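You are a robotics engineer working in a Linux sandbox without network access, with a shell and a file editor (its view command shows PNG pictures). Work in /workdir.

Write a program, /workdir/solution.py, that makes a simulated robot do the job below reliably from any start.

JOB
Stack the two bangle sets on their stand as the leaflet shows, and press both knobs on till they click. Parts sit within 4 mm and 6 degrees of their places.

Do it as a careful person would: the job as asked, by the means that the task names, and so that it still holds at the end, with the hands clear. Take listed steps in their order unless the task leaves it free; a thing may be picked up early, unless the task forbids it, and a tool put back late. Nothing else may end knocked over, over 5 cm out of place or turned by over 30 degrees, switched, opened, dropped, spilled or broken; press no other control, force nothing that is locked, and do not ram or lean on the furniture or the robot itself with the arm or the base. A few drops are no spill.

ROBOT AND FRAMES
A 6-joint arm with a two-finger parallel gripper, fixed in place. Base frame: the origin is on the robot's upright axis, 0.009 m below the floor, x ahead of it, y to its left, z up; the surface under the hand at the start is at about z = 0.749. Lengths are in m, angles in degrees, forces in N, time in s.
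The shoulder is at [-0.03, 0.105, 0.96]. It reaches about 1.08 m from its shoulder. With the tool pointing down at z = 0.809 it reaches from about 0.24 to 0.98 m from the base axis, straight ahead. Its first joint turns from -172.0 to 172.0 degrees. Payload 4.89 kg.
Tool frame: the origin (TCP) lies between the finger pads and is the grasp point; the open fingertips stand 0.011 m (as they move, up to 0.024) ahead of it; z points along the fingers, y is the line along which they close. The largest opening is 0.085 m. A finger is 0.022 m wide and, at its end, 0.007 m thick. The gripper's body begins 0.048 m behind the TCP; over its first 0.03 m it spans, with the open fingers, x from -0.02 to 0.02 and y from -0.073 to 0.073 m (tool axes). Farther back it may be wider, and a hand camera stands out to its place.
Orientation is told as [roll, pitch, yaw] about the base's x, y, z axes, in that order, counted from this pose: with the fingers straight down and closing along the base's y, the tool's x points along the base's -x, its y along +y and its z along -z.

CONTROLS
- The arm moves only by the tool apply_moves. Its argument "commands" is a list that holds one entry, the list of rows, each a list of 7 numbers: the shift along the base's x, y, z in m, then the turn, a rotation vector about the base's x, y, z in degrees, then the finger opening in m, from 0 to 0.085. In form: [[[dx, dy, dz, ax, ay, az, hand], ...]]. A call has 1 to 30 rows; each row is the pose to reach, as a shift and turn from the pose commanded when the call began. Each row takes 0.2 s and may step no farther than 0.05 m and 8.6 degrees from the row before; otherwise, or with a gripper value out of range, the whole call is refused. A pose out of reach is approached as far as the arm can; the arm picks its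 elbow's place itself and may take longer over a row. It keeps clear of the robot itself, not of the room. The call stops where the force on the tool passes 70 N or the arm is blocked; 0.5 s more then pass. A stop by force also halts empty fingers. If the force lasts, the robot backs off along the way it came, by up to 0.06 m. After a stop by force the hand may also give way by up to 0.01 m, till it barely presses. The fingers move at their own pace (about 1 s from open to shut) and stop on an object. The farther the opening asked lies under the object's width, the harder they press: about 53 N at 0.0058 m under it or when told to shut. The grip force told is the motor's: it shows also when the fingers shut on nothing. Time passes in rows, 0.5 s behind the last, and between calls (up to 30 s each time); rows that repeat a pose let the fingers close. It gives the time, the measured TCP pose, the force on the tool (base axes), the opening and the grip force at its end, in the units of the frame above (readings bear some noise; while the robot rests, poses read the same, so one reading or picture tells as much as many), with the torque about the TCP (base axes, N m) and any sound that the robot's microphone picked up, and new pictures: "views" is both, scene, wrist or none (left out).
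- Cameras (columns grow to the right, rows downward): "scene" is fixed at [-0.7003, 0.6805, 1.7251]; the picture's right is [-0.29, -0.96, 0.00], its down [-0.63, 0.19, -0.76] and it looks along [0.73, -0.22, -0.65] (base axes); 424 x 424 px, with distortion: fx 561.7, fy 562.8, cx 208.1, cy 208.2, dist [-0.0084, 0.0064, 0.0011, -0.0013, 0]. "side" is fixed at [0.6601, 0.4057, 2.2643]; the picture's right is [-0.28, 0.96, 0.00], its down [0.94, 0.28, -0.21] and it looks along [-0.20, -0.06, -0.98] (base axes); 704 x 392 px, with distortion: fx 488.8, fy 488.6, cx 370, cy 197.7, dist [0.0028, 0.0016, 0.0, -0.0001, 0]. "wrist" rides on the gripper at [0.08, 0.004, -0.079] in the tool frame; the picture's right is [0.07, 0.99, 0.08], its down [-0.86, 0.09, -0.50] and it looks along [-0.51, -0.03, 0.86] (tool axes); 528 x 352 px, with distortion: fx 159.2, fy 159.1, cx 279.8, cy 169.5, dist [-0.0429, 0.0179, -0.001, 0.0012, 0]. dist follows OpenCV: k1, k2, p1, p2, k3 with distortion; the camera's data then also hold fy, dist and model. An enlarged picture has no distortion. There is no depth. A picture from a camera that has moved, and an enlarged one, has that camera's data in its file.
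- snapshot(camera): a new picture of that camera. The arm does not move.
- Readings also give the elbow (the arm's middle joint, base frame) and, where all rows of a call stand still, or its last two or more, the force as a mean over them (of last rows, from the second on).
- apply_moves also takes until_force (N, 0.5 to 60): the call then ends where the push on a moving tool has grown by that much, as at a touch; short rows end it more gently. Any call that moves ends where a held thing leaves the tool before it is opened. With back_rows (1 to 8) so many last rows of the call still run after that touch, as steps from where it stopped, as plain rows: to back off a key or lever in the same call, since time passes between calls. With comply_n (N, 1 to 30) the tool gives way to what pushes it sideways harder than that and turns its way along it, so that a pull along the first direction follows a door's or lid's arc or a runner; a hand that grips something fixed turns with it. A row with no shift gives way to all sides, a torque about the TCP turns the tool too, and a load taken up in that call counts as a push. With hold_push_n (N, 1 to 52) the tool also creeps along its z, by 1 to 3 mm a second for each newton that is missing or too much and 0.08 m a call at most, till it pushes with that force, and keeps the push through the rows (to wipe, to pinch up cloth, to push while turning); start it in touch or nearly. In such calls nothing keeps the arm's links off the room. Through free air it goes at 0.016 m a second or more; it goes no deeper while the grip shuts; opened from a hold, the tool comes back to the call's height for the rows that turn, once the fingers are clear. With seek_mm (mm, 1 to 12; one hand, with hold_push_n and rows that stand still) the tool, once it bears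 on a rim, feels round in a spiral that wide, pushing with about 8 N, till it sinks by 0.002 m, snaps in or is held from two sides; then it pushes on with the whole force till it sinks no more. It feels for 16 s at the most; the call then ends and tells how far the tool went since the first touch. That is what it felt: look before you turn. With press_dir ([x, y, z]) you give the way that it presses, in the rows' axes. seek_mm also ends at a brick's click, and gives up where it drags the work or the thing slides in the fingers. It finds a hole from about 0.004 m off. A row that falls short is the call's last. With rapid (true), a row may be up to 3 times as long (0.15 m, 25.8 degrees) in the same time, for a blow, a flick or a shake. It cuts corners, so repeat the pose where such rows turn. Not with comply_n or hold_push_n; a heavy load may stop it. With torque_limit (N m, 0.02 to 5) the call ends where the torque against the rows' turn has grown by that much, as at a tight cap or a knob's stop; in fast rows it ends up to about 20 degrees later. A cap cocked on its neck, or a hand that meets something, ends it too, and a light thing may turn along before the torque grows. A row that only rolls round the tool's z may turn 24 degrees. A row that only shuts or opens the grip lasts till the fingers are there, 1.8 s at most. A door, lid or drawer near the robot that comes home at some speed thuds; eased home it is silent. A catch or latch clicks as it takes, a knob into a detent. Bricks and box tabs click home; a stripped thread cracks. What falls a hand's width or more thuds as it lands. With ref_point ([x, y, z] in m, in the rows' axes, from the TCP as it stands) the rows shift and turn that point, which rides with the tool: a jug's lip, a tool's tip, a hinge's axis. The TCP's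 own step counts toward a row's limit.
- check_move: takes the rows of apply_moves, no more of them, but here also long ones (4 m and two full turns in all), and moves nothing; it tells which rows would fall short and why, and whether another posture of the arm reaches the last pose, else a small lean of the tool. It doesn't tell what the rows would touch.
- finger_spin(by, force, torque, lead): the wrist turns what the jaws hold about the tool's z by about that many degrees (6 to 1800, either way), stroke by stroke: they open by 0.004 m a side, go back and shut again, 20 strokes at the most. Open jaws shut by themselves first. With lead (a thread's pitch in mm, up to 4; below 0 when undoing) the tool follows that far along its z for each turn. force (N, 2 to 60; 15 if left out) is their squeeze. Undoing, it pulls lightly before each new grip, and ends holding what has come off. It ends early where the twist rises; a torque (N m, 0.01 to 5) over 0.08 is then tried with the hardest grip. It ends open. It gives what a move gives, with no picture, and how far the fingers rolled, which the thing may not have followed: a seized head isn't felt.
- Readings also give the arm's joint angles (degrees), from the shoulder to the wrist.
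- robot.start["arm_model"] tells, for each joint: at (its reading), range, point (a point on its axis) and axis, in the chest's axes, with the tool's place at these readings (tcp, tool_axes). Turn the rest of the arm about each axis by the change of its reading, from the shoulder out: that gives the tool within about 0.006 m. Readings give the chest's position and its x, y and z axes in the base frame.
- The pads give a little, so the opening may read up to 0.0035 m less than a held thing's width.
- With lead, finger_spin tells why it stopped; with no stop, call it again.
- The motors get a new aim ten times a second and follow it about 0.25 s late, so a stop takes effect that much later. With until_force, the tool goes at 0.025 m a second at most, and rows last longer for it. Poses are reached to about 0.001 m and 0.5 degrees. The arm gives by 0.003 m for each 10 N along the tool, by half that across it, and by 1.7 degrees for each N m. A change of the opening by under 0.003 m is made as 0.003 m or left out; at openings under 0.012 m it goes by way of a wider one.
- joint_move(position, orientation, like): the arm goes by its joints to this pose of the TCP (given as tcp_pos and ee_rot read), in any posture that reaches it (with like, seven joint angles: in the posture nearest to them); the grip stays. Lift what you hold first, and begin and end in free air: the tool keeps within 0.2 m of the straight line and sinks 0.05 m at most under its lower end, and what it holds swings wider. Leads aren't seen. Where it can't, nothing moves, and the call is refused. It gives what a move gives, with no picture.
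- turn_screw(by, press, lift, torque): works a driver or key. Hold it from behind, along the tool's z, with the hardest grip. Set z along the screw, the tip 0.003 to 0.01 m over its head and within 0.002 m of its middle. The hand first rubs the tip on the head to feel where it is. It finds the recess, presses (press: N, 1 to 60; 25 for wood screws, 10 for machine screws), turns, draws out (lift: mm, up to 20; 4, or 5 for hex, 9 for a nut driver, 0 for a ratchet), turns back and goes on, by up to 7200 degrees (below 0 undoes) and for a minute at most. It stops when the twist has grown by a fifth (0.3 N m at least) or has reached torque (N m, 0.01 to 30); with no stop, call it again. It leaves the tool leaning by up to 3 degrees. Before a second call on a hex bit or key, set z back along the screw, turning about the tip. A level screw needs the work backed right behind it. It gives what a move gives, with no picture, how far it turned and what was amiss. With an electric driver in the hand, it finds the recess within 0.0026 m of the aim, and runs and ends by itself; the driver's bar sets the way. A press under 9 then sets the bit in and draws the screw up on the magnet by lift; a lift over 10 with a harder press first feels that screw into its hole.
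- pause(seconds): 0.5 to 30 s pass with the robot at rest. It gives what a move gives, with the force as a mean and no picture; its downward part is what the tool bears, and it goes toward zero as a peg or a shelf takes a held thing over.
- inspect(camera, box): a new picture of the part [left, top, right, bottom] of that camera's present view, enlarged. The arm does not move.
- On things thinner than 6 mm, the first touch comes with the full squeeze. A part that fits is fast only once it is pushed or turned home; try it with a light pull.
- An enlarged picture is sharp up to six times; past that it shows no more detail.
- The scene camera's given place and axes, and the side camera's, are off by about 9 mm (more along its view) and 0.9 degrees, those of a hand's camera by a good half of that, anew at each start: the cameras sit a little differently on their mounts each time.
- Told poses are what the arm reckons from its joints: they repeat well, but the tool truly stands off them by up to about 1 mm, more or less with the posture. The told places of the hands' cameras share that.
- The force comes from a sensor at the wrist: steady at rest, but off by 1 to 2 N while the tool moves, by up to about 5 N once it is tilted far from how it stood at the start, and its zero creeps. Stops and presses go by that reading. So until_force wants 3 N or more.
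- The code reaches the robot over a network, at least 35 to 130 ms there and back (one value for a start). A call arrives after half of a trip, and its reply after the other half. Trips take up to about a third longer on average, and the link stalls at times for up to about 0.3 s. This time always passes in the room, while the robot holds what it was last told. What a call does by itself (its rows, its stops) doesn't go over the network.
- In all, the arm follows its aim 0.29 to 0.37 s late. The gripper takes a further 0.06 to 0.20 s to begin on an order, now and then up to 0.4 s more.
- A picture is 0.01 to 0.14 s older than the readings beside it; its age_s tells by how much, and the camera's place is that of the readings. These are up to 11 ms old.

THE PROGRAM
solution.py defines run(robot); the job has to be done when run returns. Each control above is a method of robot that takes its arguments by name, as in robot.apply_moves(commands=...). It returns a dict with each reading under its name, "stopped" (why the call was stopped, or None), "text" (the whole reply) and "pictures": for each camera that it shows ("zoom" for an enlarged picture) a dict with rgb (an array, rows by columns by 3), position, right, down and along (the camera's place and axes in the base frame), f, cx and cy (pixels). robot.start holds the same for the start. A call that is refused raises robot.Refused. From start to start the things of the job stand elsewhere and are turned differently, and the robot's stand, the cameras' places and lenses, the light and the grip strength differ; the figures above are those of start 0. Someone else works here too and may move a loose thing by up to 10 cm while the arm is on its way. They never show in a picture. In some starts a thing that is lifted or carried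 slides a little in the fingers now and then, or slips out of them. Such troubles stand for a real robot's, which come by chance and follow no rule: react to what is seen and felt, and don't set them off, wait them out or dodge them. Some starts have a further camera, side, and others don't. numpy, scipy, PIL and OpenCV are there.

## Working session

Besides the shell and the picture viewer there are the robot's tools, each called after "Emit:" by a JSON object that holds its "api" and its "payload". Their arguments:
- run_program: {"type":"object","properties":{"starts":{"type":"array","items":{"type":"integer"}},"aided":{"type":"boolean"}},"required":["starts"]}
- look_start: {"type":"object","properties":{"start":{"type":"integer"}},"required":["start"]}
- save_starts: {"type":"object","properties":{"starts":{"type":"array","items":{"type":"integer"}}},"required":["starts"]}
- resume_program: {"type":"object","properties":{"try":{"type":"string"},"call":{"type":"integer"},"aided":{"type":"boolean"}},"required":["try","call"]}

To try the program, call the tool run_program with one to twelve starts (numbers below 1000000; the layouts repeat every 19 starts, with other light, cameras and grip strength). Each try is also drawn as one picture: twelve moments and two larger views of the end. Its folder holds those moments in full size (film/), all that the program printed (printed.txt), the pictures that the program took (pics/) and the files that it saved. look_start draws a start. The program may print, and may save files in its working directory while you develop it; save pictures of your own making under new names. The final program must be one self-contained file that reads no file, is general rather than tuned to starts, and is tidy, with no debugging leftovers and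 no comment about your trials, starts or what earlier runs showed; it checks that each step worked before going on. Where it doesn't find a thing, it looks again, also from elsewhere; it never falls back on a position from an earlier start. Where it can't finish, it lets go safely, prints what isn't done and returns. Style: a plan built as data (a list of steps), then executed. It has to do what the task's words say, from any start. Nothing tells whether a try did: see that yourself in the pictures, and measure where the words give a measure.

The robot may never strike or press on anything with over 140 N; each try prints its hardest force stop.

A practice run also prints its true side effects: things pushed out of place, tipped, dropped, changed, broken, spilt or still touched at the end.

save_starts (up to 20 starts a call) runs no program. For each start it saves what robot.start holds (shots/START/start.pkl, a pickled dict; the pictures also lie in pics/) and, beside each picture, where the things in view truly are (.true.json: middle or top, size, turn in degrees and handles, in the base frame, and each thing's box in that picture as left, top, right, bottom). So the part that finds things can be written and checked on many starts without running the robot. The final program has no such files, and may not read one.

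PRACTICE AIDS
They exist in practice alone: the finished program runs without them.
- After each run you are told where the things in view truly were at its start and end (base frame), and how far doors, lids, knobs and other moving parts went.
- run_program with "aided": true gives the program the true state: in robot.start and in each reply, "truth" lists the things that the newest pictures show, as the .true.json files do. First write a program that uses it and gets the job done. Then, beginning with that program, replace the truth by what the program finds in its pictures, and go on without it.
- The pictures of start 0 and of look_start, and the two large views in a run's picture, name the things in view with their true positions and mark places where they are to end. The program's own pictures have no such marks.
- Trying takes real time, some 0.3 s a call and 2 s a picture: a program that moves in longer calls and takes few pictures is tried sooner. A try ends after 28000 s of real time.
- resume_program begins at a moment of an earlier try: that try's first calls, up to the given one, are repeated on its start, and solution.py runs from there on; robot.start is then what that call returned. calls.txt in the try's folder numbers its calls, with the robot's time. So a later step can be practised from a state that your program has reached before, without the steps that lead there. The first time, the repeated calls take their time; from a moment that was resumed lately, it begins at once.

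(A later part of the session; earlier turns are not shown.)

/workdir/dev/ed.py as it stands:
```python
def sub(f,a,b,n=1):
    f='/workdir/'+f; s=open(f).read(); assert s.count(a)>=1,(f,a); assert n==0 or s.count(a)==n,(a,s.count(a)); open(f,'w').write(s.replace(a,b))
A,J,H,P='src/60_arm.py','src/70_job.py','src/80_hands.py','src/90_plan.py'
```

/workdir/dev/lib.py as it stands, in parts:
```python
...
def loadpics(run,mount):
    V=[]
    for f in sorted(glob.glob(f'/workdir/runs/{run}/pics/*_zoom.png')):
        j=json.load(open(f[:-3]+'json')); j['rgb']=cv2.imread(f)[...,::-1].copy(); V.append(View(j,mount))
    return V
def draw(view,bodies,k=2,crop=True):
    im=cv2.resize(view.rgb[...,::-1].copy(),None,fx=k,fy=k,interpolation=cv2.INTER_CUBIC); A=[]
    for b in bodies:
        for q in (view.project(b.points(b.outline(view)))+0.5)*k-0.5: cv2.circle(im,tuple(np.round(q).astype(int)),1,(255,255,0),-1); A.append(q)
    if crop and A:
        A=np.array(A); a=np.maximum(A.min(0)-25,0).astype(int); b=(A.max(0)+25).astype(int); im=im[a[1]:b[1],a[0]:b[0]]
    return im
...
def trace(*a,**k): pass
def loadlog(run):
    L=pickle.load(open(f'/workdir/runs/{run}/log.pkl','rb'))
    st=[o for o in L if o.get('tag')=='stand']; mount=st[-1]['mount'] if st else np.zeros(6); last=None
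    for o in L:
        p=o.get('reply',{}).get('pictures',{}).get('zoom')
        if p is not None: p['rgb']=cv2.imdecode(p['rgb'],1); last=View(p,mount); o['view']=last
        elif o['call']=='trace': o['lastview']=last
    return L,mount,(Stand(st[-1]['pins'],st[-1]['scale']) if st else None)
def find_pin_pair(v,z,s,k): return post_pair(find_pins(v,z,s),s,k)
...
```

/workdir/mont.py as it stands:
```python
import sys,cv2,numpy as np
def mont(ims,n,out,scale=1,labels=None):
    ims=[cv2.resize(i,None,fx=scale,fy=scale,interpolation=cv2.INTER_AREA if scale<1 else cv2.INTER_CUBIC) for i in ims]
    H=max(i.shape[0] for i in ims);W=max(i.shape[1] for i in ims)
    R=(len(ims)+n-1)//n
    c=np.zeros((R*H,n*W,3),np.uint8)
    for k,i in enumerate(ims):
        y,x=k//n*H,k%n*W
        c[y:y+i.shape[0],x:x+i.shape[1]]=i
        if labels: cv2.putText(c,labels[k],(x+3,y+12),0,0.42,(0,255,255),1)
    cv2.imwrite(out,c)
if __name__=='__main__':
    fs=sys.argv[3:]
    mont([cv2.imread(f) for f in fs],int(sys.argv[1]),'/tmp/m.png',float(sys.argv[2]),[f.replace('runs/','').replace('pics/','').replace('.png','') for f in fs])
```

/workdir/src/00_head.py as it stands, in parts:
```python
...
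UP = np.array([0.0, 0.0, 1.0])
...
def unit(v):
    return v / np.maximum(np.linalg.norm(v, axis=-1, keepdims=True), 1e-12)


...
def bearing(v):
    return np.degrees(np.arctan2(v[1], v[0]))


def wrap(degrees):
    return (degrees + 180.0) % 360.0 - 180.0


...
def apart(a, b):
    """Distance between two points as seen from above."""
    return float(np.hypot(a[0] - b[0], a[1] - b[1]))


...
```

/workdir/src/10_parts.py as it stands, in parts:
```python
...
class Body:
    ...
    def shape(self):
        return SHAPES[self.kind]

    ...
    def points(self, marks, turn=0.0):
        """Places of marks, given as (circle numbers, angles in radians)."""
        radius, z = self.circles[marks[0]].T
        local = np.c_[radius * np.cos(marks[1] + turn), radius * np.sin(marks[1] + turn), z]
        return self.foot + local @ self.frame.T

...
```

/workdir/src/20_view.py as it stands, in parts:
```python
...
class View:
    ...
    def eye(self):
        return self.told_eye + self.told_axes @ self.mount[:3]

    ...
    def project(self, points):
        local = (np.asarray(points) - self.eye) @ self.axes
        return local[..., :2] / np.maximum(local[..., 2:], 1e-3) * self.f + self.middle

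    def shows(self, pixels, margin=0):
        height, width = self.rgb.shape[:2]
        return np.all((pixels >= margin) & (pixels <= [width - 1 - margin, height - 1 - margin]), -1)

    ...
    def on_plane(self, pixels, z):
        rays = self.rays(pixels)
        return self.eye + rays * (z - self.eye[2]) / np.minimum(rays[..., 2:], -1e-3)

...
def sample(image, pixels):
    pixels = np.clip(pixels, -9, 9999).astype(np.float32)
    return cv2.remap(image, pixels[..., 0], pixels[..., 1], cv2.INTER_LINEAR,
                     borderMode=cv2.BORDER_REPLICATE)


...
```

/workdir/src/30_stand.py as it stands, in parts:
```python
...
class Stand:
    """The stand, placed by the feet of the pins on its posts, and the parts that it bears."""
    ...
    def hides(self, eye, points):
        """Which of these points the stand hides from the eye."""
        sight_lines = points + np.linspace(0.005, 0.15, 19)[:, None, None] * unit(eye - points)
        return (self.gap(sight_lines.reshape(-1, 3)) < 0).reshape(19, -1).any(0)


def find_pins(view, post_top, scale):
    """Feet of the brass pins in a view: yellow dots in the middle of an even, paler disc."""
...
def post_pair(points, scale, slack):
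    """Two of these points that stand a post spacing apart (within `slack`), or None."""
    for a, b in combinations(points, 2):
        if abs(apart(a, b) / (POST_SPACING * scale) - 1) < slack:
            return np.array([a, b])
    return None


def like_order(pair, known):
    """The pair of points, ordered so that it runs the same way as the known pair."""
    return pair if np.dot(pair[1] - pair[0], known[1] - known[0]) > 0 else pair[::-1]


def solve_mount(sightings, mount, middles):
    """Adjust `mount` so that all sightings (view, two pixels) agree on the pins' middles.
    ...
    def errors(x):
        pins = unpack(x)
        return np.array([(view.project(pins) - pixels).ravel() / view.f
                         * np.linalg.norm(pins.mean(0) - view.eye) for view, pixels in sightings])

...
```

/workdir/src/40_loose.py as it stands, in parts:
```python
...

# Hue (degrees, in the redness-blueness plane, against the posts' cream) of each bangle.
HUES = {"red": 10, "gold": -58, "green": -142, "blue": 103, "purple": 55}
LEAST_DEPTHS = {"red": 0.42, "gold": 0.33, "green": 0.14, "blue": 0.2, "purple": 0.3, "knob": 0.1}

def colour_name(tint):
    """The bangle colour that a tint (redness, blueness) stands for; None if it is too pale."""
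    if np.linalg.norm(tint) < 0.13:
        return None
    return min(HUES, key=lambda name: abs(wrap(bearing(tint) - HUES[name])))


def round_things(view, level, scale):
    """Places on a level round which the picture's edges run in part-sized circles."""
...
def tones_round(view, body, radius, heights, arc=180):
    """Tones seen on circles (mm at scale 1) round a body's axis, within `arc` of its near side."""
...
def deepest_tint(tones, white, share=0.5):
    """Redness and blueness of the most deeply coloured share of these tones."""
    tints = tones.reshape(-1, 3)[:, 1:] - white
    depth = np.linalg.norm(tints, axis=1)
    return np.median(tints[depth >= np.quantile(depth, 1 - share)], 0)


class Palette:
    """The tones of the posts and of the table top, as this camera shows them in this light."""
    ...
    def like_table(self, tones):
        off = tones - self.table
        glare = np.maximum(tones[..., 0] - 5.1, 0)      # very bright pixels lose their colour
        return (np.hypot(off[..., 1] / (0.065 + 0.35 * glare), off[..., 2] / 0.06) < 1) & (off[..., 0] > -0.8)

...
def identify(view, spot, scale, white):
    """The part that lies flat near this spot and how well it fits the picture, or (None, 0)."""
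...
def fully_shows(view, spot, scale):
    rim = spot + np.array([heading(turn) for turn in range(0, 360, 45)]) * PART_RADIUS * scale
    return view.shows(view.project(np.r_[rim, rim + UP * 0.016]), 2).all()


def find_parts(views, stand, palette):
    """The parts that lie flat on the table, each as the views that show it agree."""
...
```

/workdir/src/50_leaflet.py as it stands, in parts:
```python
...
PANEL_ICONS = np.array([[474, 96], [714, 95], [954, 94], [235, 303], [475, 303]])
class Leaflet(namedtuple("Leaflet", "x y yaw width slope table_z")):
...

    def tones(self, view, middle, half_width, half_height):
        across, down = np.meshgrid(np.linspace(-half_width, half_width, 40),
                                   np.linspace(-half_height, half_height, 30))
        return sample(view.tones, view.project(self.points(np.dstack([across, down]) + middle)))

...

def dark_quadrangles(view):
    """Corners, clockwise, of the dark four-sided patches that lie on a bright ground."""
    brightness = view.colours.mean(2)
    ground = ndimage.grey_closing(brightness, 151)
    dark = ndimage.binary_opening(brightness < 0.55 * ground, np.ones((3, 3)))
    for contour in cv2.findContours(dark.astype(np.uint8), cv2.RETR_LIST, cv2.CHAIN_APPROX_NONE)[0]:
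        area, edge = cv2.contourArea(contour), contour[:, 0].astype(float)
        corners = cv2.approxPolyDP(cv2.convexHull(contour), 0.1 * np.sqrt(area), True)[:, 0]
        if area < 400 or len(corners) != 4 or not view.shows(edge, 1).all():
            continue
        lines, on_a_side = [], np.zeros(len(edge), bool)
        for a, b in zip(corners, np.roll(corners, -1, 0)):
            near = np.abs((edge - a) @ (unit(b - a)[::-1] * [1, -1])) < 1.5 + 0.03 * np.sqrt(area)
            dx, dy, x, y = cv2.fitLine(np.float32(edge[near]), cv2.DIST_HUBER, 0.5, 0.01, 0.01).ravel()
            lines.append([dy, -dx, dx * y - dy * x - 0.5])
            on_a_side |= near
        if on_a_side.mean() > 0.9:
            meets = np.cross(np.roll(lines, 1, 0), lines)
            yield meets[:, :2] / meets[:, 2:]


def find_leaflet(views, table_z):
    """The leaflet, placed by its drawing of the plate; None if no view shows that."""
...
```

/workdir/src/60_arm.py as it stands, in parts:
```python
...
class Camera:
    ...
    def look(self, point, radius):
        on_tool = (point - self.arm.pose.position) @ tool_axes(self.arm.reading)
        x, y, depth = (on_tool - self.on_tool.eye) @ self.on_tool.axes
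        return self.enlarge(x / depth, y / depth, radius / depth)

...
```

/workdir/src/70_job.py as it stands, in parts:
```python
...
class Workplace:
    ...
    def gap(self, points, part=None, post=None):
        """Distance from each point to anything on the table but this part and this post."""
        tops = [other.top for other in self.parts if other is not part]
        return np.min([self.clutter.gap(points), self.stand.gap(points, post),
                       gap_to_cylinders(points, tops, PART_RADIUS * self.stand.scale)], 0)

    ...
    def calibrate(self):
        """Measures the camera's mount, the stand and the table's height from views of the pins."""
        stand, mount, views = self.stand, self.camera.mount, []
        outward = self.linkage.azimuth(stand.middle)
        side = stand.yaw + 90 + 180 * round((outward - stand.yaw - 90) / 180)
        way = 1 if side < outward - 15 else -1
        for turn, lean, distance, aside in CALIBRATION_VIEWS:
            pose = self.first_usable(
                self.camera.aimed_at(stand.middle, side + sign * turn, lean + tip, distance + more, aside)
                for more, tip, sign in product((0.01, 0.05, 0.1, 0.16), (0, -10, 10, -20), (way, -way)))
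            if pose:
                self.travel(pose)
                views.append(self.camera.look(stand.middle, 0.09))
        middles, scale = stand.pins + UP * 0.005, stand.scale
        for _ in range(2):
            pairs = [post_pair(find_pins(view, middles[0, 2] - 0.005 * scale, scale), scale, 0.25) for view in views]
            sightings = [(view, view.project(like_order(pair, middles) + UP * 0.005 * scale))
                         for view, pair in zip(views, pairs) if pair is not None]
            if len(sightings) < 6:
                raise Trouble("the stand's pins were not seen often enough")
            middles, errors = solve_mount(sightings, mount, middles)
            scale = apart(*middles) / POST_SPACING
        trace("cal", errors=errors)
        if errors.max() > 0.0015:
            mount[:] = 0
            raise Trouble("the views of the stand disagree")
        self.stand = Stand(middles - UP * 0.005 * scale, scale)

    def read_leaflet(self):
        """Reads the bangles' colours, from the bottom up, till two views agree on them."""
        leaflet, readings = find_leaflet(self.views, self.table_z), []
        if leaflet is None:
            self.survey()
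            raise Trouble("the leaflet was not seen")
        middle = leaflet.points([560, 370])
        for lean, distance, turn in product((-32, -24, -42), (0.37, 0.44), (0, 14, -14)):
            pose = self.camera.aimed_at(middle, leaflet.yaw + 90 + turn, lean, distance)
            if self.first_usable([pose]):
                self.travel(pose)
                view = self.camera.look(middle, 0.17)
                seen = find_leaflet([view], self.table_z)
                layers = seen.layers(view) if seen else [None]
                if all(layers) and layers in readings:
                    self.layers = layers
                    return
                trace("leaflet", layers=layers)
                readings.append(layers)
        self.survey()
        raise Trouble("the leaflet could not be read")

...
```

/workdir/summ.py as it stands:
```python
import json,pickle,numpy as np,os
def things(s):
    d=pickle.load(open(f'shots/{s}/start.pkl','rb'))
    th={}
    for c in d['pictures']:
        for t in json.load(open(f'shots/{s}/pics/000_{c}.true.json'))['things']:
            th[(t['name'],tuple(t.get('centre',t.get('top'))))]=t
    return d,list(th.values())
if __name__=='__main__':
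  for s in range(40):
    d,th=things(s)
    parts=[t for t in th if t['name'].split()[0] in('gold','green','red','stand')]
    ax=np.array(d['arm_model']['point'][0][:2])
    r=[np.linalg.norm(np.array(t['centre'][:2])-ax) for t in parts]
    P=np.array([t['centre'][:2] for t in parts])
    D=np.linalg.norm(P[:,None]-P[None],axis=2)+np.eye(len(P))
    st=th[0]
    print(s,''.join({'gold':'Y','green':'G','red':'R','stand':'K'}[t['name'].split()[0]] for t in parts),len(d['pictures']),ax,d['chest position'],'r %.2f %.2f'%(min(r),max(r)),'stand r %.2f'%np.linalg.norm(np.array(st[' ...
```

Emit:
{"api": "run_program", "payload": {"starts": [40,41,42,43]}}

```text
start 40: the program ran to its end; ended at 593 s after 374 calls; force stops 0; side effects: none; picture: runs/020_start40/film.png
truly, at the start (base frame, m): bangle stand middle [0.371, 0.417, 0.803], turned -36.0 degrees; gold bangle middle [0.431, 0.554, 0.754], turned -68.0 degrees; gold bangle middle [0.478, 0.223, 0.754], turned 77.0 degrees; green bangle middle [0.528, 0.506, 0.753], turned -151.0 degrees; green bangle middle [0.176, 0.753, 0.753], turned 5.0 degrees; red bangle middle [0.092, 0.655, 0.753], turned 111.0 degrees; red bangle middle [0.321, 0.304, 0.753], turned 177.0 degrees; green bangle middle [0.345, 0.196, 0.753], turned -113.0 degrees; green bangle middle [0.295, 0.577, 0.753], turned 132.0 degrees; gold bangle middle [0.692, 0.118, 0.754], turned -88.0 degrees; gold bangle middle [0.015, 0.428, 0.754], turned 85.0 degrees; stand knob middle [0.166, 0.442, 0.764], turned -50.0 degrees; stand knob middle [0.531, 0.332, 0.764], turned -135.0 degrees
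truly, at the end (base frame, m): bangle stand middle [0.371, 0.417, 0.803], turned -36.0 degrees; gold bangle middle [0.326, 0.452, 0.779], turned -68.0 degrees; gold bangle middle [0.418, 0.382, 0.779], turned 79.0 degrees; green bangle middle [0.418, 0.384, 0.794], turned -155.0 degrees; green bangle middle [0.418, 0.384, 0.821], turned 6.0 degrees; red bangle middle [0.418, 0.383, 0.808], turned 108.0 degrees; red bangle middle [0.325, 0.451, 0.808], turned 172.0 degrees; green bangle middle [0.325, 0.451, 0.821], turned -111.0 degrees; green bangle middle [0.326, 0.451, 0.794], turned 132.0 degrees; gold bangle middle [0.418, 0.383, 0.837], turned -84.0 degrees; gold bangle middle [0.325, 0.451, 0.837], turned 81.0 degrees; stand knob middle [0.418, 0.383, 0.869], turned -47.0 degrees; stand knob middle [0.325, 0.451, 0.869], turned -132.0 degrees; blue bangle middle [0.649, 0.408, 0.753], turned 180.0 degrees
read the leaflet: the leaflet could not be read
Done: gold, green, red, green, gold and both knobs.

start 41: the program ran to its end; ended at 491 s after 292 calls; force stops 0; side effects: none; picture: runs/020_start41/film.png
truly, at the start (base frame, m): bangle stand middle [0.514, -0.275, 0.803], turned -20.0 degrees; gold bangle middle [0.639, -0.096, 0.755], turned -124.0 degrees; gold bangle middle [0.749, -0.082, 0.755], turned -67.0 degrees; green bangle middle [0.451, -0.081, 0.753], turned -142.0 degrees; green bangle middle [0.509, 0.136, 0.753], turned -175.0 degrees; red bangle middle [0.441, -0.647, 0.753], turned -170.0 degrees; red bangle middle [0.936, 0.037, 0.753], turned -152.0 degrees; green bangle middle [0.744, -0.382, 0.753], turned -14.0 degrees; green bangle middle [0.761, 0.101, 0.753], turned -140.0 degrees; gold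 bangle middle [0.499, -0.46, 0.755], turned -83.0 degrees; gold bangle middle [0.6, -0.584, 0.755], turned 114.0 degrees; stand knob middle [0.65, 0.258, 0.764], turned 6.0 degrees; stand knob middle [0.727, -0.573, 0.764], turned -40.0 degrees; purple bangle middle [0.812, 0.024, 0.753], turned 88.0 degrees
truly, at the end (base frame, m): bangle stand middle [0.514, -0.275, 0.803], turned -20.0 degrees; gold bangle middle [0.568, -0.295, 0.779], turned -132.0 degrees; gold bangle middle [0.461, -0.256, 0.836], turned -70.0 degrees; green bangle middle [0.461, -0.257, 0.794], turned -144.0 degrees; green bangle middle [0.462, -0.256, 0.821], turned -174.0 degrees; red bangle middle [0.461, -0.256, 0.807], turned -170.0 degrees; red bangle middle [0.568, -0.295, 0.807], turned -149.0 degrees; green bangle middle [0.568, -0.295, 0.794], turned -21.0 degrees; green bangle middle [0.568, -0.295, 0.821], turned -141.0 degrees; gold bangle middle [0.461, -0.256, 0.779], turned -77.0 degrees; gold bangle middle [0.567, -0.294, 0.836], turned 116.0 degrees; stand knob middle [0.568, -0.295, 0.867], turned 11.0 degrees; stand knob middle [0.461, -0.256, 0.867], turned -39.0 degrees
put a green bangle on post 1 as layer 2: the part was no longer in its place
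Done: gold, green, red, green, gold and both knobs.

start 42: the program ran to its end; ended at 534 s after 340 calls; force stops 0; side effects: none; picture: runs/020_start42/film.png
truly, at the start (base frame, m): bangle stand middle [0.29, 0.556, 0.798], turned 29.0 degrees; gold bangle middle [0.019, 0.573, 0.752], turned 4.0 degrees; gold bangle middle [0.591, 0.152, 0.752], turned -121.0 degrees; green bangle middle [0.091, 0.672, 0.751], turned 149.0 degrees; green bangle middle [0.363, 0.187, 0.751], turned -175.0 degrees; red bangle middle [0.259, 0.284, 0.751], turned -19.0 degrees; red bangle middle [0.461, 0.356, 0.751], turned -127.0 degrees; green bangle middle [-0.08, 0.657, 0.751], turned 114.0 degrees; green bangle middle [0.174, 0.613, 0.751], turned 136.0 degrees; gold bangle middle [0.066, 0.451, 0.752], turned -49.0 degrees; gold bangle middle [0.489, 0.496, 0.752], turned -40.0 degrees; stand knob middle [0.077, 0.843, 0.762], turned -115.0 degrees; stand knob middle [0.689, 0.273, 0.762], turned 155.0 degrees; purple bangle middle [0.183, 0.739, 0.751], turned 115.0 degrees; leaflet middle [0.449, 0.799, 0.887], turned -42.0 degrees
truly, at the end (base frame, m): bangle stand middle [0.29, 0.556, 0.798], turned 29.0 degrees; gold bangle middle [0.337, 0.582, 0.83], turned 7.0 degrees; gold bangle middle [0.243, 0.53, 0.83], turned -126.0 degrees; green bangle middle [0.242, 0.53, 0.79], turned 149.0 degrees; green bangle middle [0.337, 0.582, 0.815], turned -172.0 degrees; red bangle middle [0.242, 0.531, 0.803], turned -14.0 degrees; red bangle middle [0.337, 0.582, 0.803], turned -131.0 degrees; green bangle middle [0.242, 0.53, 0.815], turned 111.0 degrees; green bangle middle [0.337, 0.582, 0.79], turned 131.0 degrees; gold bangle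 middle [0.242, 0.53, 0.776], turned -53.0 degrees; gold bangle middle [0.337, 0.583, 0.776], turned -37.0 degrees; stand knob middle [0.337, 0.582, 0.86], turned -112.0 degrees; stand knob middle [0.242, 0.53, 0.86], turned 150.0 degrees; purple bangle middle [0.183, 0.739, 0.751], turned 115.0 degrees; leaflet middle [0.449, 0.799, 0.887], turned -42.0 degrees
find and measure the stand: the views of the stand disagree
Done: gold, green, red, green, gold and both knobs.

start 43: the program ran to its end; ended at 492 s after 296 calls; force stops 0; side effects: none; picture: runs/020_start43/film.png
truly, at the start (base frame, m): bangle stand middle [0.396, 0.486, 0.8], turned -23.0 degrees; gold bangle middle [0.237, 0.602, 0.753], turned -108.0 degrees; gold bangle middle [0.45, 0.279, 0.753], turned -79.0 degrees; green bangle middle [0.36, 0.699, 0.752], turned 48.0 degrees; green bangle middle [0.146, 0.461, 0.752], turned -115.0 degrees; red bangle middle [0.034, 0.585, 0.752], turned 91.0 degrees; red bangle middle [0.529, 0.37, 0.752], turned -132.0 degrees; green bangle middle [0.487, 0.637, 0.752], turned -131.0 degrees; green bangle middle [0.323, 0.393, 0.752], turned 68.0 degrees; gold bangle middle [0.764, 0.357, 0.753], turned 92.0 degrees; gold bangle middle [0.686, 0.259, 0.753], turned -163.0 degrees; stand knob middle [0.097, 0.898, 0.763], turned 97.0 degrees; stand knob middle [0.633, 0.347, 0.763], turned -35.0 degrees; purple bangle middle [0.226, 0.749, 0.752], turned 157.0 degrees
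truly, at the end (base frame, m): bangle stand middle [0.396, 0.486, 0.8], turned -23.0 degrees; gold bangle middle [0.447, 0.463, 0.777], turned -111.0 degrees; gold bangle middle [0.345, 0.508, 0.777], turned -82.0 degrees; green bangle middle [0.447, 0.465, 0.818], turned 49.0 degrees; green bangle middle [0.345, 0.508, 0.818], turned -110.0 degrees; red bangle middle [0.346, 0.509, 0.805], turned 89.0 degrees; red bangle middle [0.446, 0.465, 0.805], turned -132.0 degrees; green bangle middle [0.346, 0.508, 0.792], turned -130.0 degrees; green bangle middle [0.447, 0.464, 0.792], turned 67.0 degrees; gold bangle middle [0.346, 0.508, 0.832], turned 92.0 degrees; gold bangle middle [0.446, 0.465, 0.832], turned -167.0 degrees; stand knob middle [0.346, 0.508, 0.863], turned 96.0 degrees; stand knob middle [0.447, 0.465, 0.863], turned -37.0 degrees
put a red bangle on post 1 as layer 3: the part was no longer in its place
Done: gold, green, red, green, gold and both knobs.
```

```bash
cd /workdir/dev; cat > t26.py <<'E'
from lib import *
mount=np.zeros(6)
V=loadpics(sys.argv[1],mount); a,b=map(int,sys.argv[2:4])
mont([v.rgb[...,::-1].copy() for v in V[a:b]],4,'/tmp/m.png',0.65,[str(i) for i in range(a,b)])
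E
python3 t26.py 020_start40 22 34; cp /tmp/m.png /tmp/m1.png
python3 - <<'E'
from lib import *
mount=np.zeros(6); V=loadpics('020_start42',mount)[13:22]
middles=np.array([[0.3378,0.582,0.85],[0.2421,0.5307,0.85]]); scale=1
for _ in range(2):
    pins=[find_pins(view, middles[0, 2] - 0.005 * scale, scale) for view in V]; print([len(p) for p in pins])
    pairs = [post_pair(p, scale, 0.25) for p in pins]
    S=[(view, view.project(like_order(pair, middles) + UP * 0.005 * scale)) for view, pair in zip(V, pairs) if pair is not None]
    middles,e=solve_mount(S,mount,middles); scale=apart(*middles)/0.11; print(e*1e3,scale,mount)
ims=[]
for v,px in S:
    im=v.rgb[...,::-1].copy()
    for q in px: cv2.circle(im,tuple(np.round(q).astype(int)),3,(255,255,0),1)
    ims.append(im)
mont(ims,4,'/tmp/m.png',0.65)
E
```

```text
[2, 2, 2, 2, 2, 2, 2, 2, 2]
[0.06   0.0775 0.2119 0.1908 0.1087 0.18   0.1054 0.2124 0.4087] 0.9849896683999625 [ 0.0008 -0.0002  0.0139  0.0037  0.0075 -0.0064]
[2, 2, 2, 2, 2, 2, 2, 2, 2]
[0.0259 1.6086 0.2369 0.1164 0.0818 0.2257 0.159  0.3099 0.2556] 0.985103543916817 [ 0.0007 -0.0003  0.0137  0.0033  0.008  -0.007 ]
```

View /tmp/m1.png

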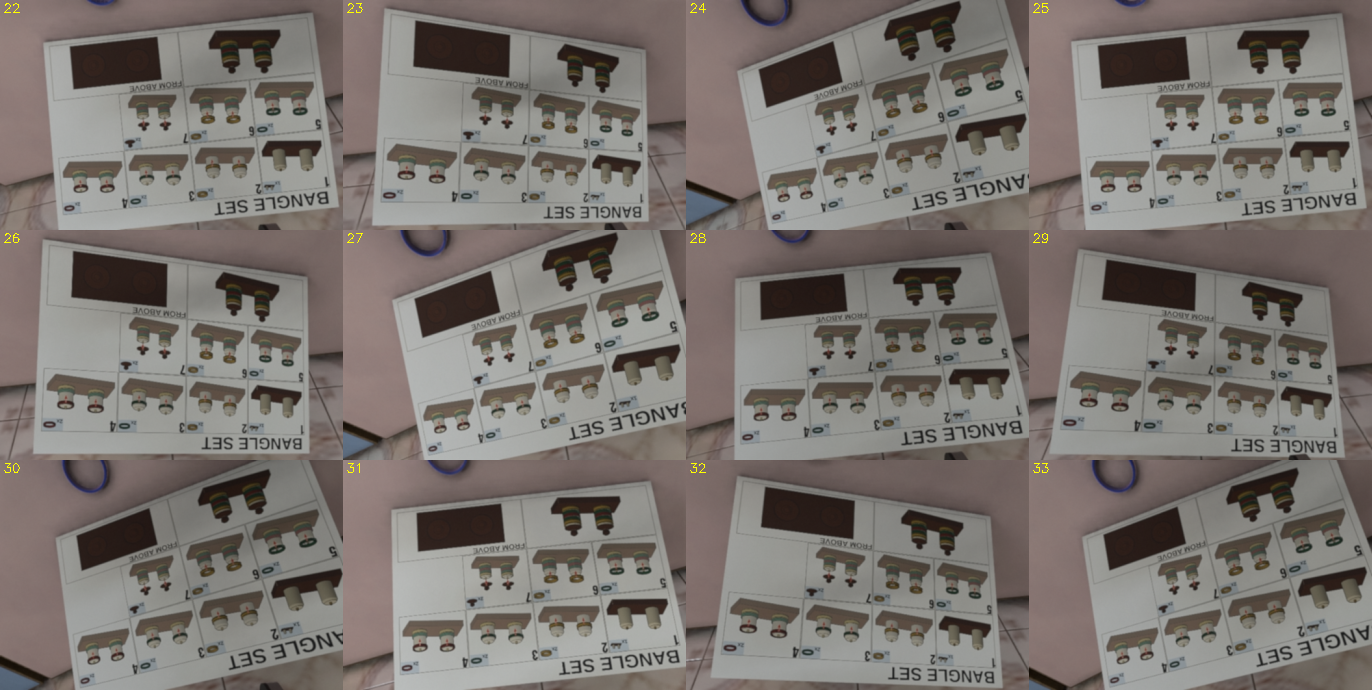

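View /tmp/m.png

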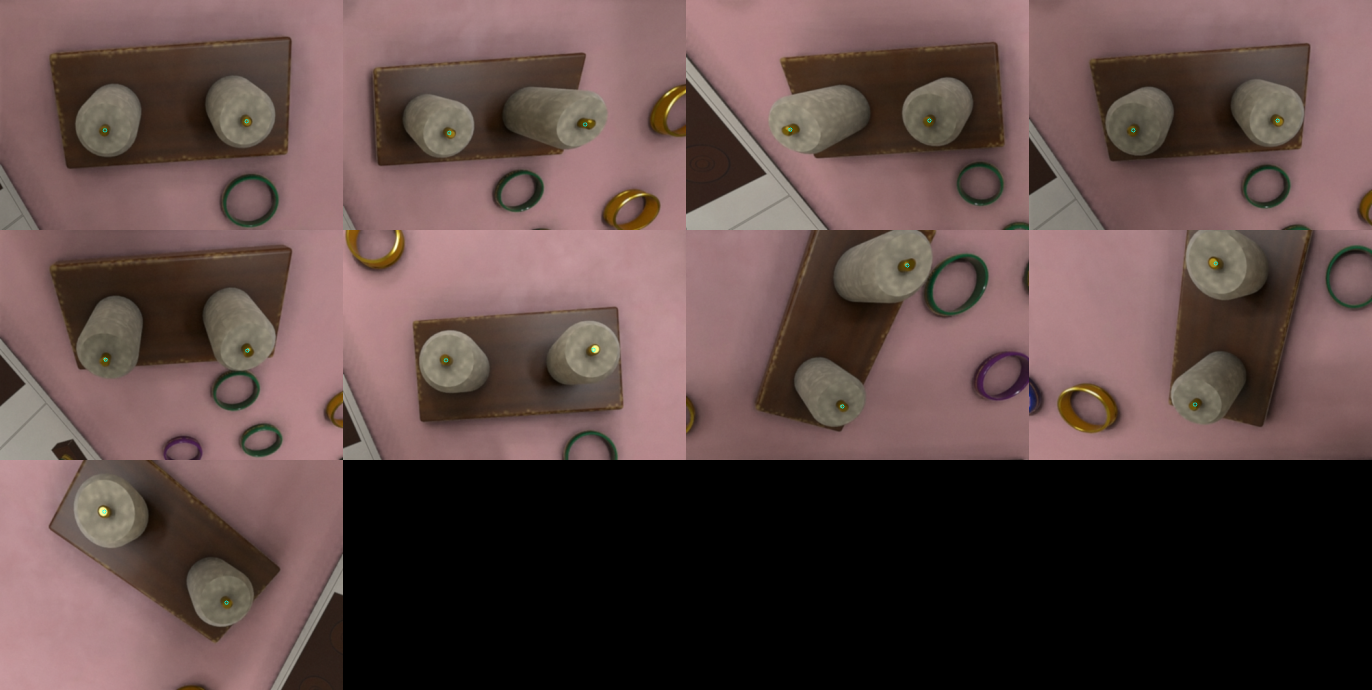

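```bash
cd /workdir/dev; cat >> lib.py <<'E'
def recal(run):
    mount=np.zeros(6); A=loadpics(run,mount); V=A[13:22]
    pairs=[p for p in (find_pin_pair(v,0.845,1,0.25) for v in V) if p is not None]; middles=pairs[0]+UP*0.005; scale=1
    for _ in range(2):
        pairs = [find_pin_pair(v, middles[0, 2] - 0.005 * scale, scale, 0.25) for v in V]
        S=[(view, view.project(like_order(pair, middles) + UP * 0.005 * scale)) for view, pair in zip(V, pairs) if pair is not None]
        middles,e=solve_mount(S,mount,middles); scale=apart(*middles)/0.11
    return A,Stand(middles-UP*0.005*scale,scale),e
E
cat > t27.py <<'E'
from lib import *
ims=[]
for run,n in (('020_start40',34),('020_start41',24),('020_start42',24),('020_start43',24)):
  A,st,e=recal(run)
  for v in A[22:n] if '42' not in run else A[44:46]:
    lf=find_leaflet([v],st.table_z)
    if not lf: print('none'); continue
    out=[]; row=[]
    for icon in PANEL_ICONS:
        tones = lf.tones(v, icon, 30, 22).reshape(-1, 3)
        paper = np.median(tones[tones[:, 0] >= np.quantile(tones[:, 0], 0.6)], 0)
        t=deepest_tint(tones, paper[1:], 0.08); out.append('%4d/%.2f'%(bearing(t),np.linalg.norm(t)))
        ac,dn=np.meshgrid(np.linspace(-200,30,170),np.linspace(-30,170,148)); row.append(sample(v.rgb,v.project(lf.points(np.dstack([ac,dn])+icon)))[...,::-1])
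    print(run[-2:],*out,np.round(lf[3:5],3)); ims.append(np.hstack(row))
cv2.imwrite('/tmp/m.png',np.vstack([ims[i] for i in (0,1,5,12,14,16)]))
E
python3 t27.py
```

```text
40  -66/0.34 -171/0.14    7/0.17 -174/0.13  -65/0.31 [ 0.415 60.713]
40  -66/0.33 -172/0.15    6/0.23 -178/0.11  -65/0.31 [ 0.416 60.661]
40  -66/0.33 -177/0.11    7/0.15 -174/0.14  -65/0.33 [ 0.413 60.643]
40  -66/0.31 -173/0.13    7/0.17 -173/0.13  -66/0.34 [ 0.414 60.789]
40  -65/0.31 -172/0.14    5/0.23 -179/0.11  -65/0.33 [ 0.415 60.739]
40  -66/0.32 -175/0.11    8/0.13 -170/0.15  -65/0.33 [ 0.413 60.695]
40  -66/0.33 -175/0.13    6/0.20 -176/0.13  -66/0.31 [ 0.415 60.892]
40  -65/0.31 -174/0.15    5/0.25 -179/0.12  -66/0.30 [ 0.415 60.75 ]
40  -66/0.31 -176/0.11   11/0.13 -171/0.16  -67/0.33 [ 0.413 60.715]
40  -65/0.33 -176/0.12    7/0.17 -178/0.13  -68/0.33 [ 0.414 60.759]
40  -65/0.32 -174/0.14    6/0.22  179/0.12  -66/0.32 [ 0.414 60.755]
40  -66/0.30 -178/0.11    9/0.12 -177/0.14  -65/0.33 [ 0.413 60.758]
41  -64/0.40 -149/0.25    3/0.37 -148/0.23  -64/0.37 [ 0.414 60.594]
41  -64/0.38 -149/0.25    3/0.42 -150/0.21  -64/0.37 [ 0.414 60.62 ]
none
none
43  -60/0.44 -148/0.29    8/0.44 -147/0.28  -60/0.44 [ 0.402 60.564]
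43  -64/0.45 -147/0.31    9/0.49 -149/0.25  -60/0.44 [ 0.402 60.551]Traceback (most recent call last):
  File "/workdir/dev/t27.py", line 15, in <module>
    cv2.imwrite('/tmp/m.png',np.vstack([ims[i] for i in (0,1,5,12,14,16)]))
                                        ~~~^^^
IndexError: list index out of range
```

View /tmp/m.png

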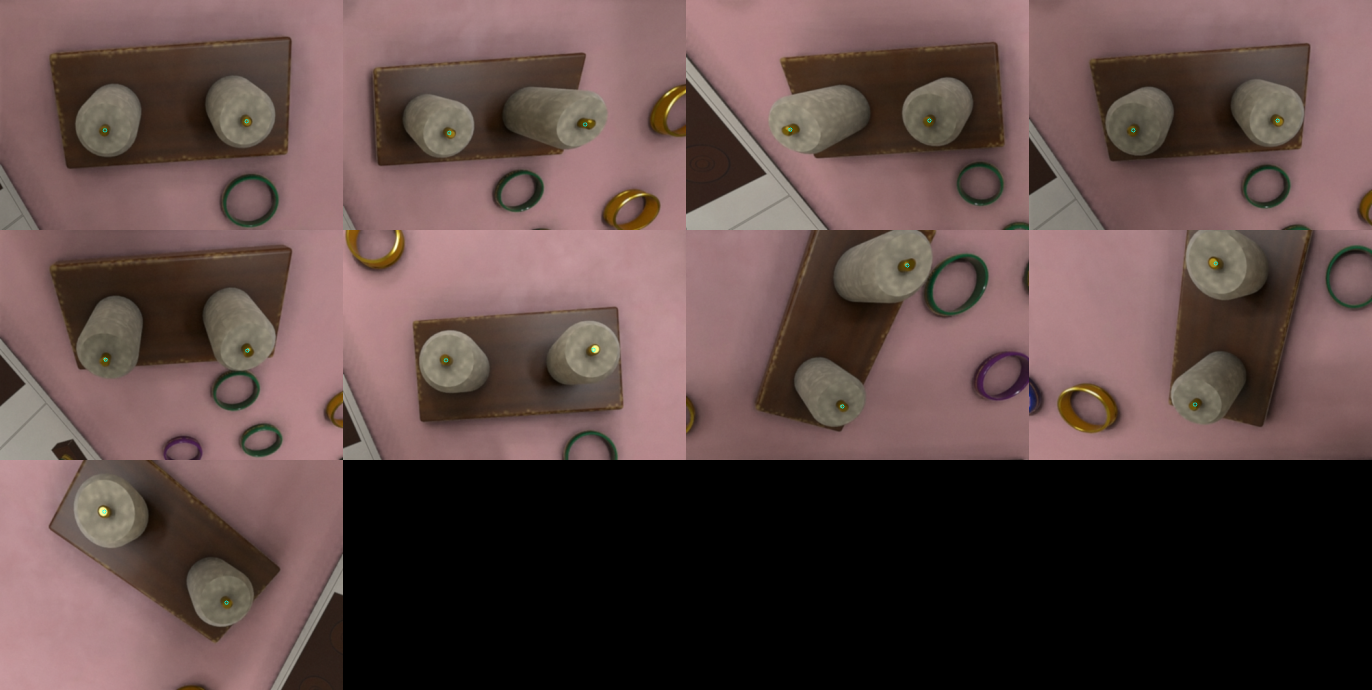

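```bash
cd /workdir/dev; python3 - <<'E'
from ed import *
F='src/50_leaflet.py'
s=open('/workdir/'+F).read()
a=s.index('    def tones('); b=s.index('def dark_quadrangles')
s=s[:a]+'''    def colour_at(self, icon, view):
        """The colour of the bangle that this icon shows; None if it can't be read."""
        across, down = np.meshgrid(np.linspace(-30, 30, 60), np.linspace(-22, 22, 44))
        pixels = view.project(self.points(np.dstack([across, down]) + icon))
        tones = sample(view.tones, pixels).reshape(-1, 3)
        paper = np.median(tones[tones[:, 0] >= np.quantile(tones[:, 0], 0.6)], 0)
        trace("icon", hue=bearing(deepest_tint(tones, paper[1:], 0.08)), depth=np.linalg.norm(deepest_tint(tones, paper[1:], 0.08)))
        return colour_name(deepest_tint(tones, paper[1:], 0.08)) if view.shows(pixels).all() else None


'''+s[b:]
open('/workdir/'+F,'w').write(s)
sub(J,'''                view = self.camera.look(middle, 0.17)
                seen = find_leaflet([view], self.table_z)
                layers = seen.layers(view) if seen else [None]
''','''                seen = find_leaflet([self.camera.look(middle, 0.17)], self.table_z)
                layers = [seen and seen.colour_at(icon, self.camera.look(seen.points(icon), 0.06))
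                          for icon in PANEL_ICONS]
''')
sub(J,'errors.max() > 0.0015','np.sum(errors > 0.001) > 1 or errors.max() > 0.003')
E
cat > t28.py <<'E'
from lib import *
import lib,os
from multiprocessing import Pool
def job(d):
    run=os.path.basename(d)
    if os.path.exists(d+'/log.pkl'):
        L,m,st=loadlog(run); A=[o['view'] for o in L if 'view' in o]
        if st is None: return ''
    else: A,st,e=recal(run)
    pal=Palette(A[:13],st); parts=find_parts(A[:13],st,pal); out={}
    for p in parts:
        T=[deepest_tint(tones_round(v,p,27.7,[7,11]),pal.white) for v in A[:13] if fully_shows(v,p.foot,st.scale) and unit(v.eye-p.foot)[2]>0.8]
        out.setdefault(p.kind,[]).extend(T)
    return run+' n=%d '%len(parts)+' '.join('%s %d..%d d%.2f/%.2f'%(k[:2],*np.quantile([bearing(t) for t in T],[.05,.95]),*np.quantile(np.linalg.norm(T,axis=1),[.05,.5])) for k,T in sorted(out.items()) if T and k!='knob')
print('\n'.join(Pool(4).map(job,[d for r in sys.argv[1:] for d in sorted(glob.glob(f'/workdir/runs/{r}*'))])))
E
python3 t28.py 010 011 012 020
```

```text
010_start17 n=14 bl 105..108 d0.55/0.59 go -64..-56 d0.48/0.59 gr -146..-141 d0.43/0.54 pu 56..56 d0.69/0.71 re 15..16 d0.78/0.90
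010_start6 n=14 bl 99..102 d0.70/0.74 go -71..-65 d0.70/0.85 gr -152..-147 d0.53/0.63 pu 53..54 d0.77/0.79 re 4..6 d0.89/0.95
010_start9 n=14 bl 88..97 d0.48/0.58 go -69..-62 d0.44/0.54 gr -154..-144 d0.23/0.33 pu 51..51 d0.56/0.56 re 0..3 d0.54/0.64
011_start13 n=14 go -60..-41 d0.40/0.47 gr -121..-110 d0.16/0.18 pu 49..49 d0.47/0.47 re 14..17 d0.48/0.58
011_start14 n=14 bl 93..103 d0.55/0.61 go -68..-62 d0.42/0.53 gr -155..-149 d0.35/0.42 pu 53..53 d0.60/0.60 re 4..5 d0.70/0.74
011_start15 n=14 bl 96..100 d0.46/0.51 go -61..-53 d0.29/0.50 gr -147..-142 d0.26/0.42 pu 55..56 d0.57/0.59 re 15..17 d0.65/0.70
011_start16 n=14 bl 91..100 d0.46/0.49 go -69..-57 d0.57/0.66 gr -149..-140 d0.26/0.41 pu 53..53 d0.74/0.74 re 5..6 d0.71/0.81
011_start18 n=14 bl 91..94 d0.59/0.60 go -65..-54 d0.42/0.63 gr -145..-138 d0.31/0.39 pu 53..54 d0.64/0.65 re 12..14 d0.81/0.85
011_start28 n=14 bl 89..95 d0.53/0.58 go -72..-66 d0.50/0.63 gr -152..-141 d0.29/0.40 pu 50..51 d0.54/0.58 re -4..-2 d0.60/0.68
012_start20 n=14 bl 77..88 d0.50/0.55 go -66..-57 d0.41/0.52 gr -150..-135 d0.08/0.22 pu 45..47 d0.58/0.59 re 0..9 d0.57/0.61
012_start23 n=14 bl 75..91 d0.37/0.44 go -67..-54 d0.34/0.43 gr -146..-80 d0.08/0.17 pu 44..47 d0.41/0.43 re 0..2 d0.40/0.48
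012_start24 n=14 bl 83..86 d0.71/0.72 go -71..-50 d0.39/0.78 gr -158..-93 d0.12/0.25 pu 50..52 d0.72/0.79 re 0..10 d0.74/0.85
012_start27 n=14 bl 100..105 d0.55/0.62 go -68..-59 d0.51/0.61 gr -148..-140 d0.34/0.46 pu 52..54 d0.60/0.64 re 8..9 d0.73/0.82
020_start40 n=14 bl 89..93 d0.51/0.63 go -72..-66 d0.40/0.63 gr -152..-147 d0.21/0.31 pu 53..53 d0.48/0.52 re -1..3 d0.56/0.68
020_start41 n=14 bl 92..94 d0.57/0.57 go -69..-60 d0.46/0.59 gr -151..-141 d0.26/0.34 pu 50..52 d0.56/0.60 re 5..5 d0.72/0.76
020_start42 n=14 bl 80..87 d0.62/0.66 go -73..-58 d0.41/0.65 gr -160..-148 d0.14/0.31 pu 50..51 d0.63/0.66 re -5..6 d0.54/0.66
020_start43 n=14 bl 95..100 d0.56/0.58 go -67..-60 d0.52/0.69 gr -141..-130 d0.37/0.48 pu 52..54 d0.58/0.59 re 6..11 d0.75/0.87
```

```bash
cd /workdir/dev; python3 - <<'E'
from ed import *
F='src/40_loose.py'
sub(F,'''# Hue (degrees, in the redness-blueness plane, against the posts' cream) of each bangle.
HUES = {"red": 10, "gold": -58, "green": -142, "blue": 103, "purple": 55}
''','''# Hue (degrees, in the redness-blueness plane, against the posts' cream) of each bangle,
# and how deep a part's colour is at the least where the picture shows it unblurred.
HUES = {"red": 6, "gold": -56, "green": -136, "blue": 93, "purple": 52}
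''')
sub(F,'''    if np.linalg.norm(tint) < 0.13:
        return None
    return min(HUES, key=lambda name: abs(wrap(bearing(tint) - HUES[name])))
''','''    name = min(HUES, key=lambda name: abs(wrap(bearing(tint) - HUES[name])))
    return name if np.linalg.norm(tint) > LEAST_DEPTHS[name] / 2 else None
''')
E
cat > t29.py <<'E'
from lib import *
import lib,os
from multiprocessing import Pool
def job(d):
    run=os.path.basename(d)
    if os.path.exists(d+'/log.pkl'):
        L,m,st=loadlog(run); A=[o['view'] for o in L if 'view' in o]
        if st is None: return ''
    else: A,st,e=recal(run)
    pal=Palette(A[:13],st); out={}; bad=[]
    for i,v in enumerate(A):
        c=v.on_plane(np.array(v.rgb.shape[1::-1])/2,st.table_z)
        if i<20 or v.eye[2]>st.table_z+0.29 or st.gap(c[None])[0]<0.025 or st.hides(v.eye,c[None])[0]: continue
        s=[s for s in round_things(v,st.table_z,st.scale) if apart(s,c)<0.015]
        p,m=identify(v,s[0],st.scale,pal.white) if s else (None,0)
        if not p:
            if s: bad.append(i)
            continue
        t=deepest_tint(tones_round(v,p,27.7,[7,11]),pal.white); lt=pal.like_table(tones_round(v,p,45,[3])).mean()
        if p.kind=='knob':
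            ins=np.median(tones_round(v,p,17,[7]),0); out.setdefault('knob',[]).append((100*(np.quantile(tones_round(v,p,45,[3])[:,0],0.7)-ins[0]),ins[1]-pal.white[0],m,lt))
        else: out.setdefault(p.kind,[]).append((bearing(t),np.linalg.norm(t),m,lt))
    return run[:3]+run[9:]+' %s '%bad+' '.join('%s %d..%d d%.2f m%.2f t%.1f|'%(k[:2],np.min(T,0)[0],np.max(T,0)[0],*np.min(T,0)[1:]) for k,T in sorted(out.items()) if k!='red')
print('\n'.join(Pool(4).map(job,[d for r in sys.argv[1:] for d in sorted(glob.glob(f'/workdir/runs/{r}*'))])))
E
python3 t29.py 010 011 020
```

```text
01017 [] go -72..-67 d0.69 m0.92 t1.0| gr -154..-148 d0.79 m0.91 t1.0| kn 87..100 d0.26 m0.82 t1.0|
0106 [] go -79..-66 d0.99 m0.95 t0.9| gr -161..-154 d0.64 m0.95 t0.9| kn 86..104 d0.23 m0.79 t1.0|
0109 [] go -78..-64 d0.74 m0.93 t1.0| gr -162..-158 d0.71 m0.90 t1.0| kn 78..96 d0.22 m0.86 t1.0|
01113 [] go -72..-54 d0.87 m0.89 t0.9| gr -153..-146 d0.90 m0.76 t0.9| kn 83..90 d0.31 m0.82 t1.0|
01114 [] go -77..-66 d0.72 m0.97 t1.0| gr -160..-155 d0.49 m0.95 t1.0| kn 102..115 d0.16 m0.73 t1.0|
01115 [] go -70..-60 d0.64 m0.89 t1.0| gr -153..-147 d0.64 m0.94 t1.0| kn 77..90 d0.26 m0.92 t1.0|
01116 [] go -77..-73 d0.88 m0.92 t1.0| gr -158..-151 d0.66 m0.96 t1.0| kn 78..93 d0.21 m0.66 t1.0|
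01118 [] go -76..-71 d0.88 m0.96 t0.8| gr -157..-151 d0.88 m0.95 t0.9| kn 87..108 d0.24 m0.64 t1.0|
01128 [] go -79..-69 d0.82 m0.96 t1.0| gr -162..-157 d0.64 m0.91 t1.0| kn 85..102 d0.16 m0.86 t1.0|
02040 [] go -79..-68 d0.89 m0.95 t0.8| gr -162..-156 d0.64 m0.77 t1.0| kn 82..92 d0.25 m0.87 t1.0|
02041 [] go -76..-71 d0.74 m0.93 t1.0| gr -159..-152 d0.56 m0.92 t1.0| kn 81..95 d0.21 m0.77 t1.0|
02042 [] go -81..-73 d1.09 m0.98 t1.0| gr -166..-162 d0.83 m0.91 t0.9| kn 97..103 d0.27 m0.83 t1.0|
02043 [] go -75..-65 d0.87 m0.95 t0.7| gr -154..-149 d0.76 m0.91 t0.8| kn 81..85 d0.28 m0.93 t0.7|
```

```bash
cd /workdir/dev; cat > t30.py <<'E'
from lib import *
import lib,os
ims=[];lab=[]
for run in ('011_start16','011_start18','011_start13','020_start40','011_start14'):
    if os.path.exists(f'/workdir/runs/{run}/log.pkl'): L,m,st=loadlog(run); A=[o['view'] for o in L if 'view' in o]
    else: A,st,e=recal(run)
    pal=Palette(A[:13],st)
    for i,v in enumerate(A):
        c=v.on_plane(np.array(v.rgb.shape[1::-1])/2,st.table_z)
        if i<20 or v.eye[2]>st.table_z+0.29 or st.gap(c[None])[0]<0.025 or st.hides(v.eye,c[None])[0]: continue
        s=[s for s in round_things(v,st.table_z,st.scale) if apart(s,c)<0.015]
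        p,m=identify(v,s[0],st.scale,pal.white) if s else (None,0)
        if p and m<0.8: ims.append(cv2.resize(draw(v,[p]),(400,400))); lab.append('%s %d %.2f'%(run[-2:],i,m))
mont(ims[:6],3,'/tmp/m.png',1,lab[:6])
E
python3 t30.py
```

```text
(no output)
```

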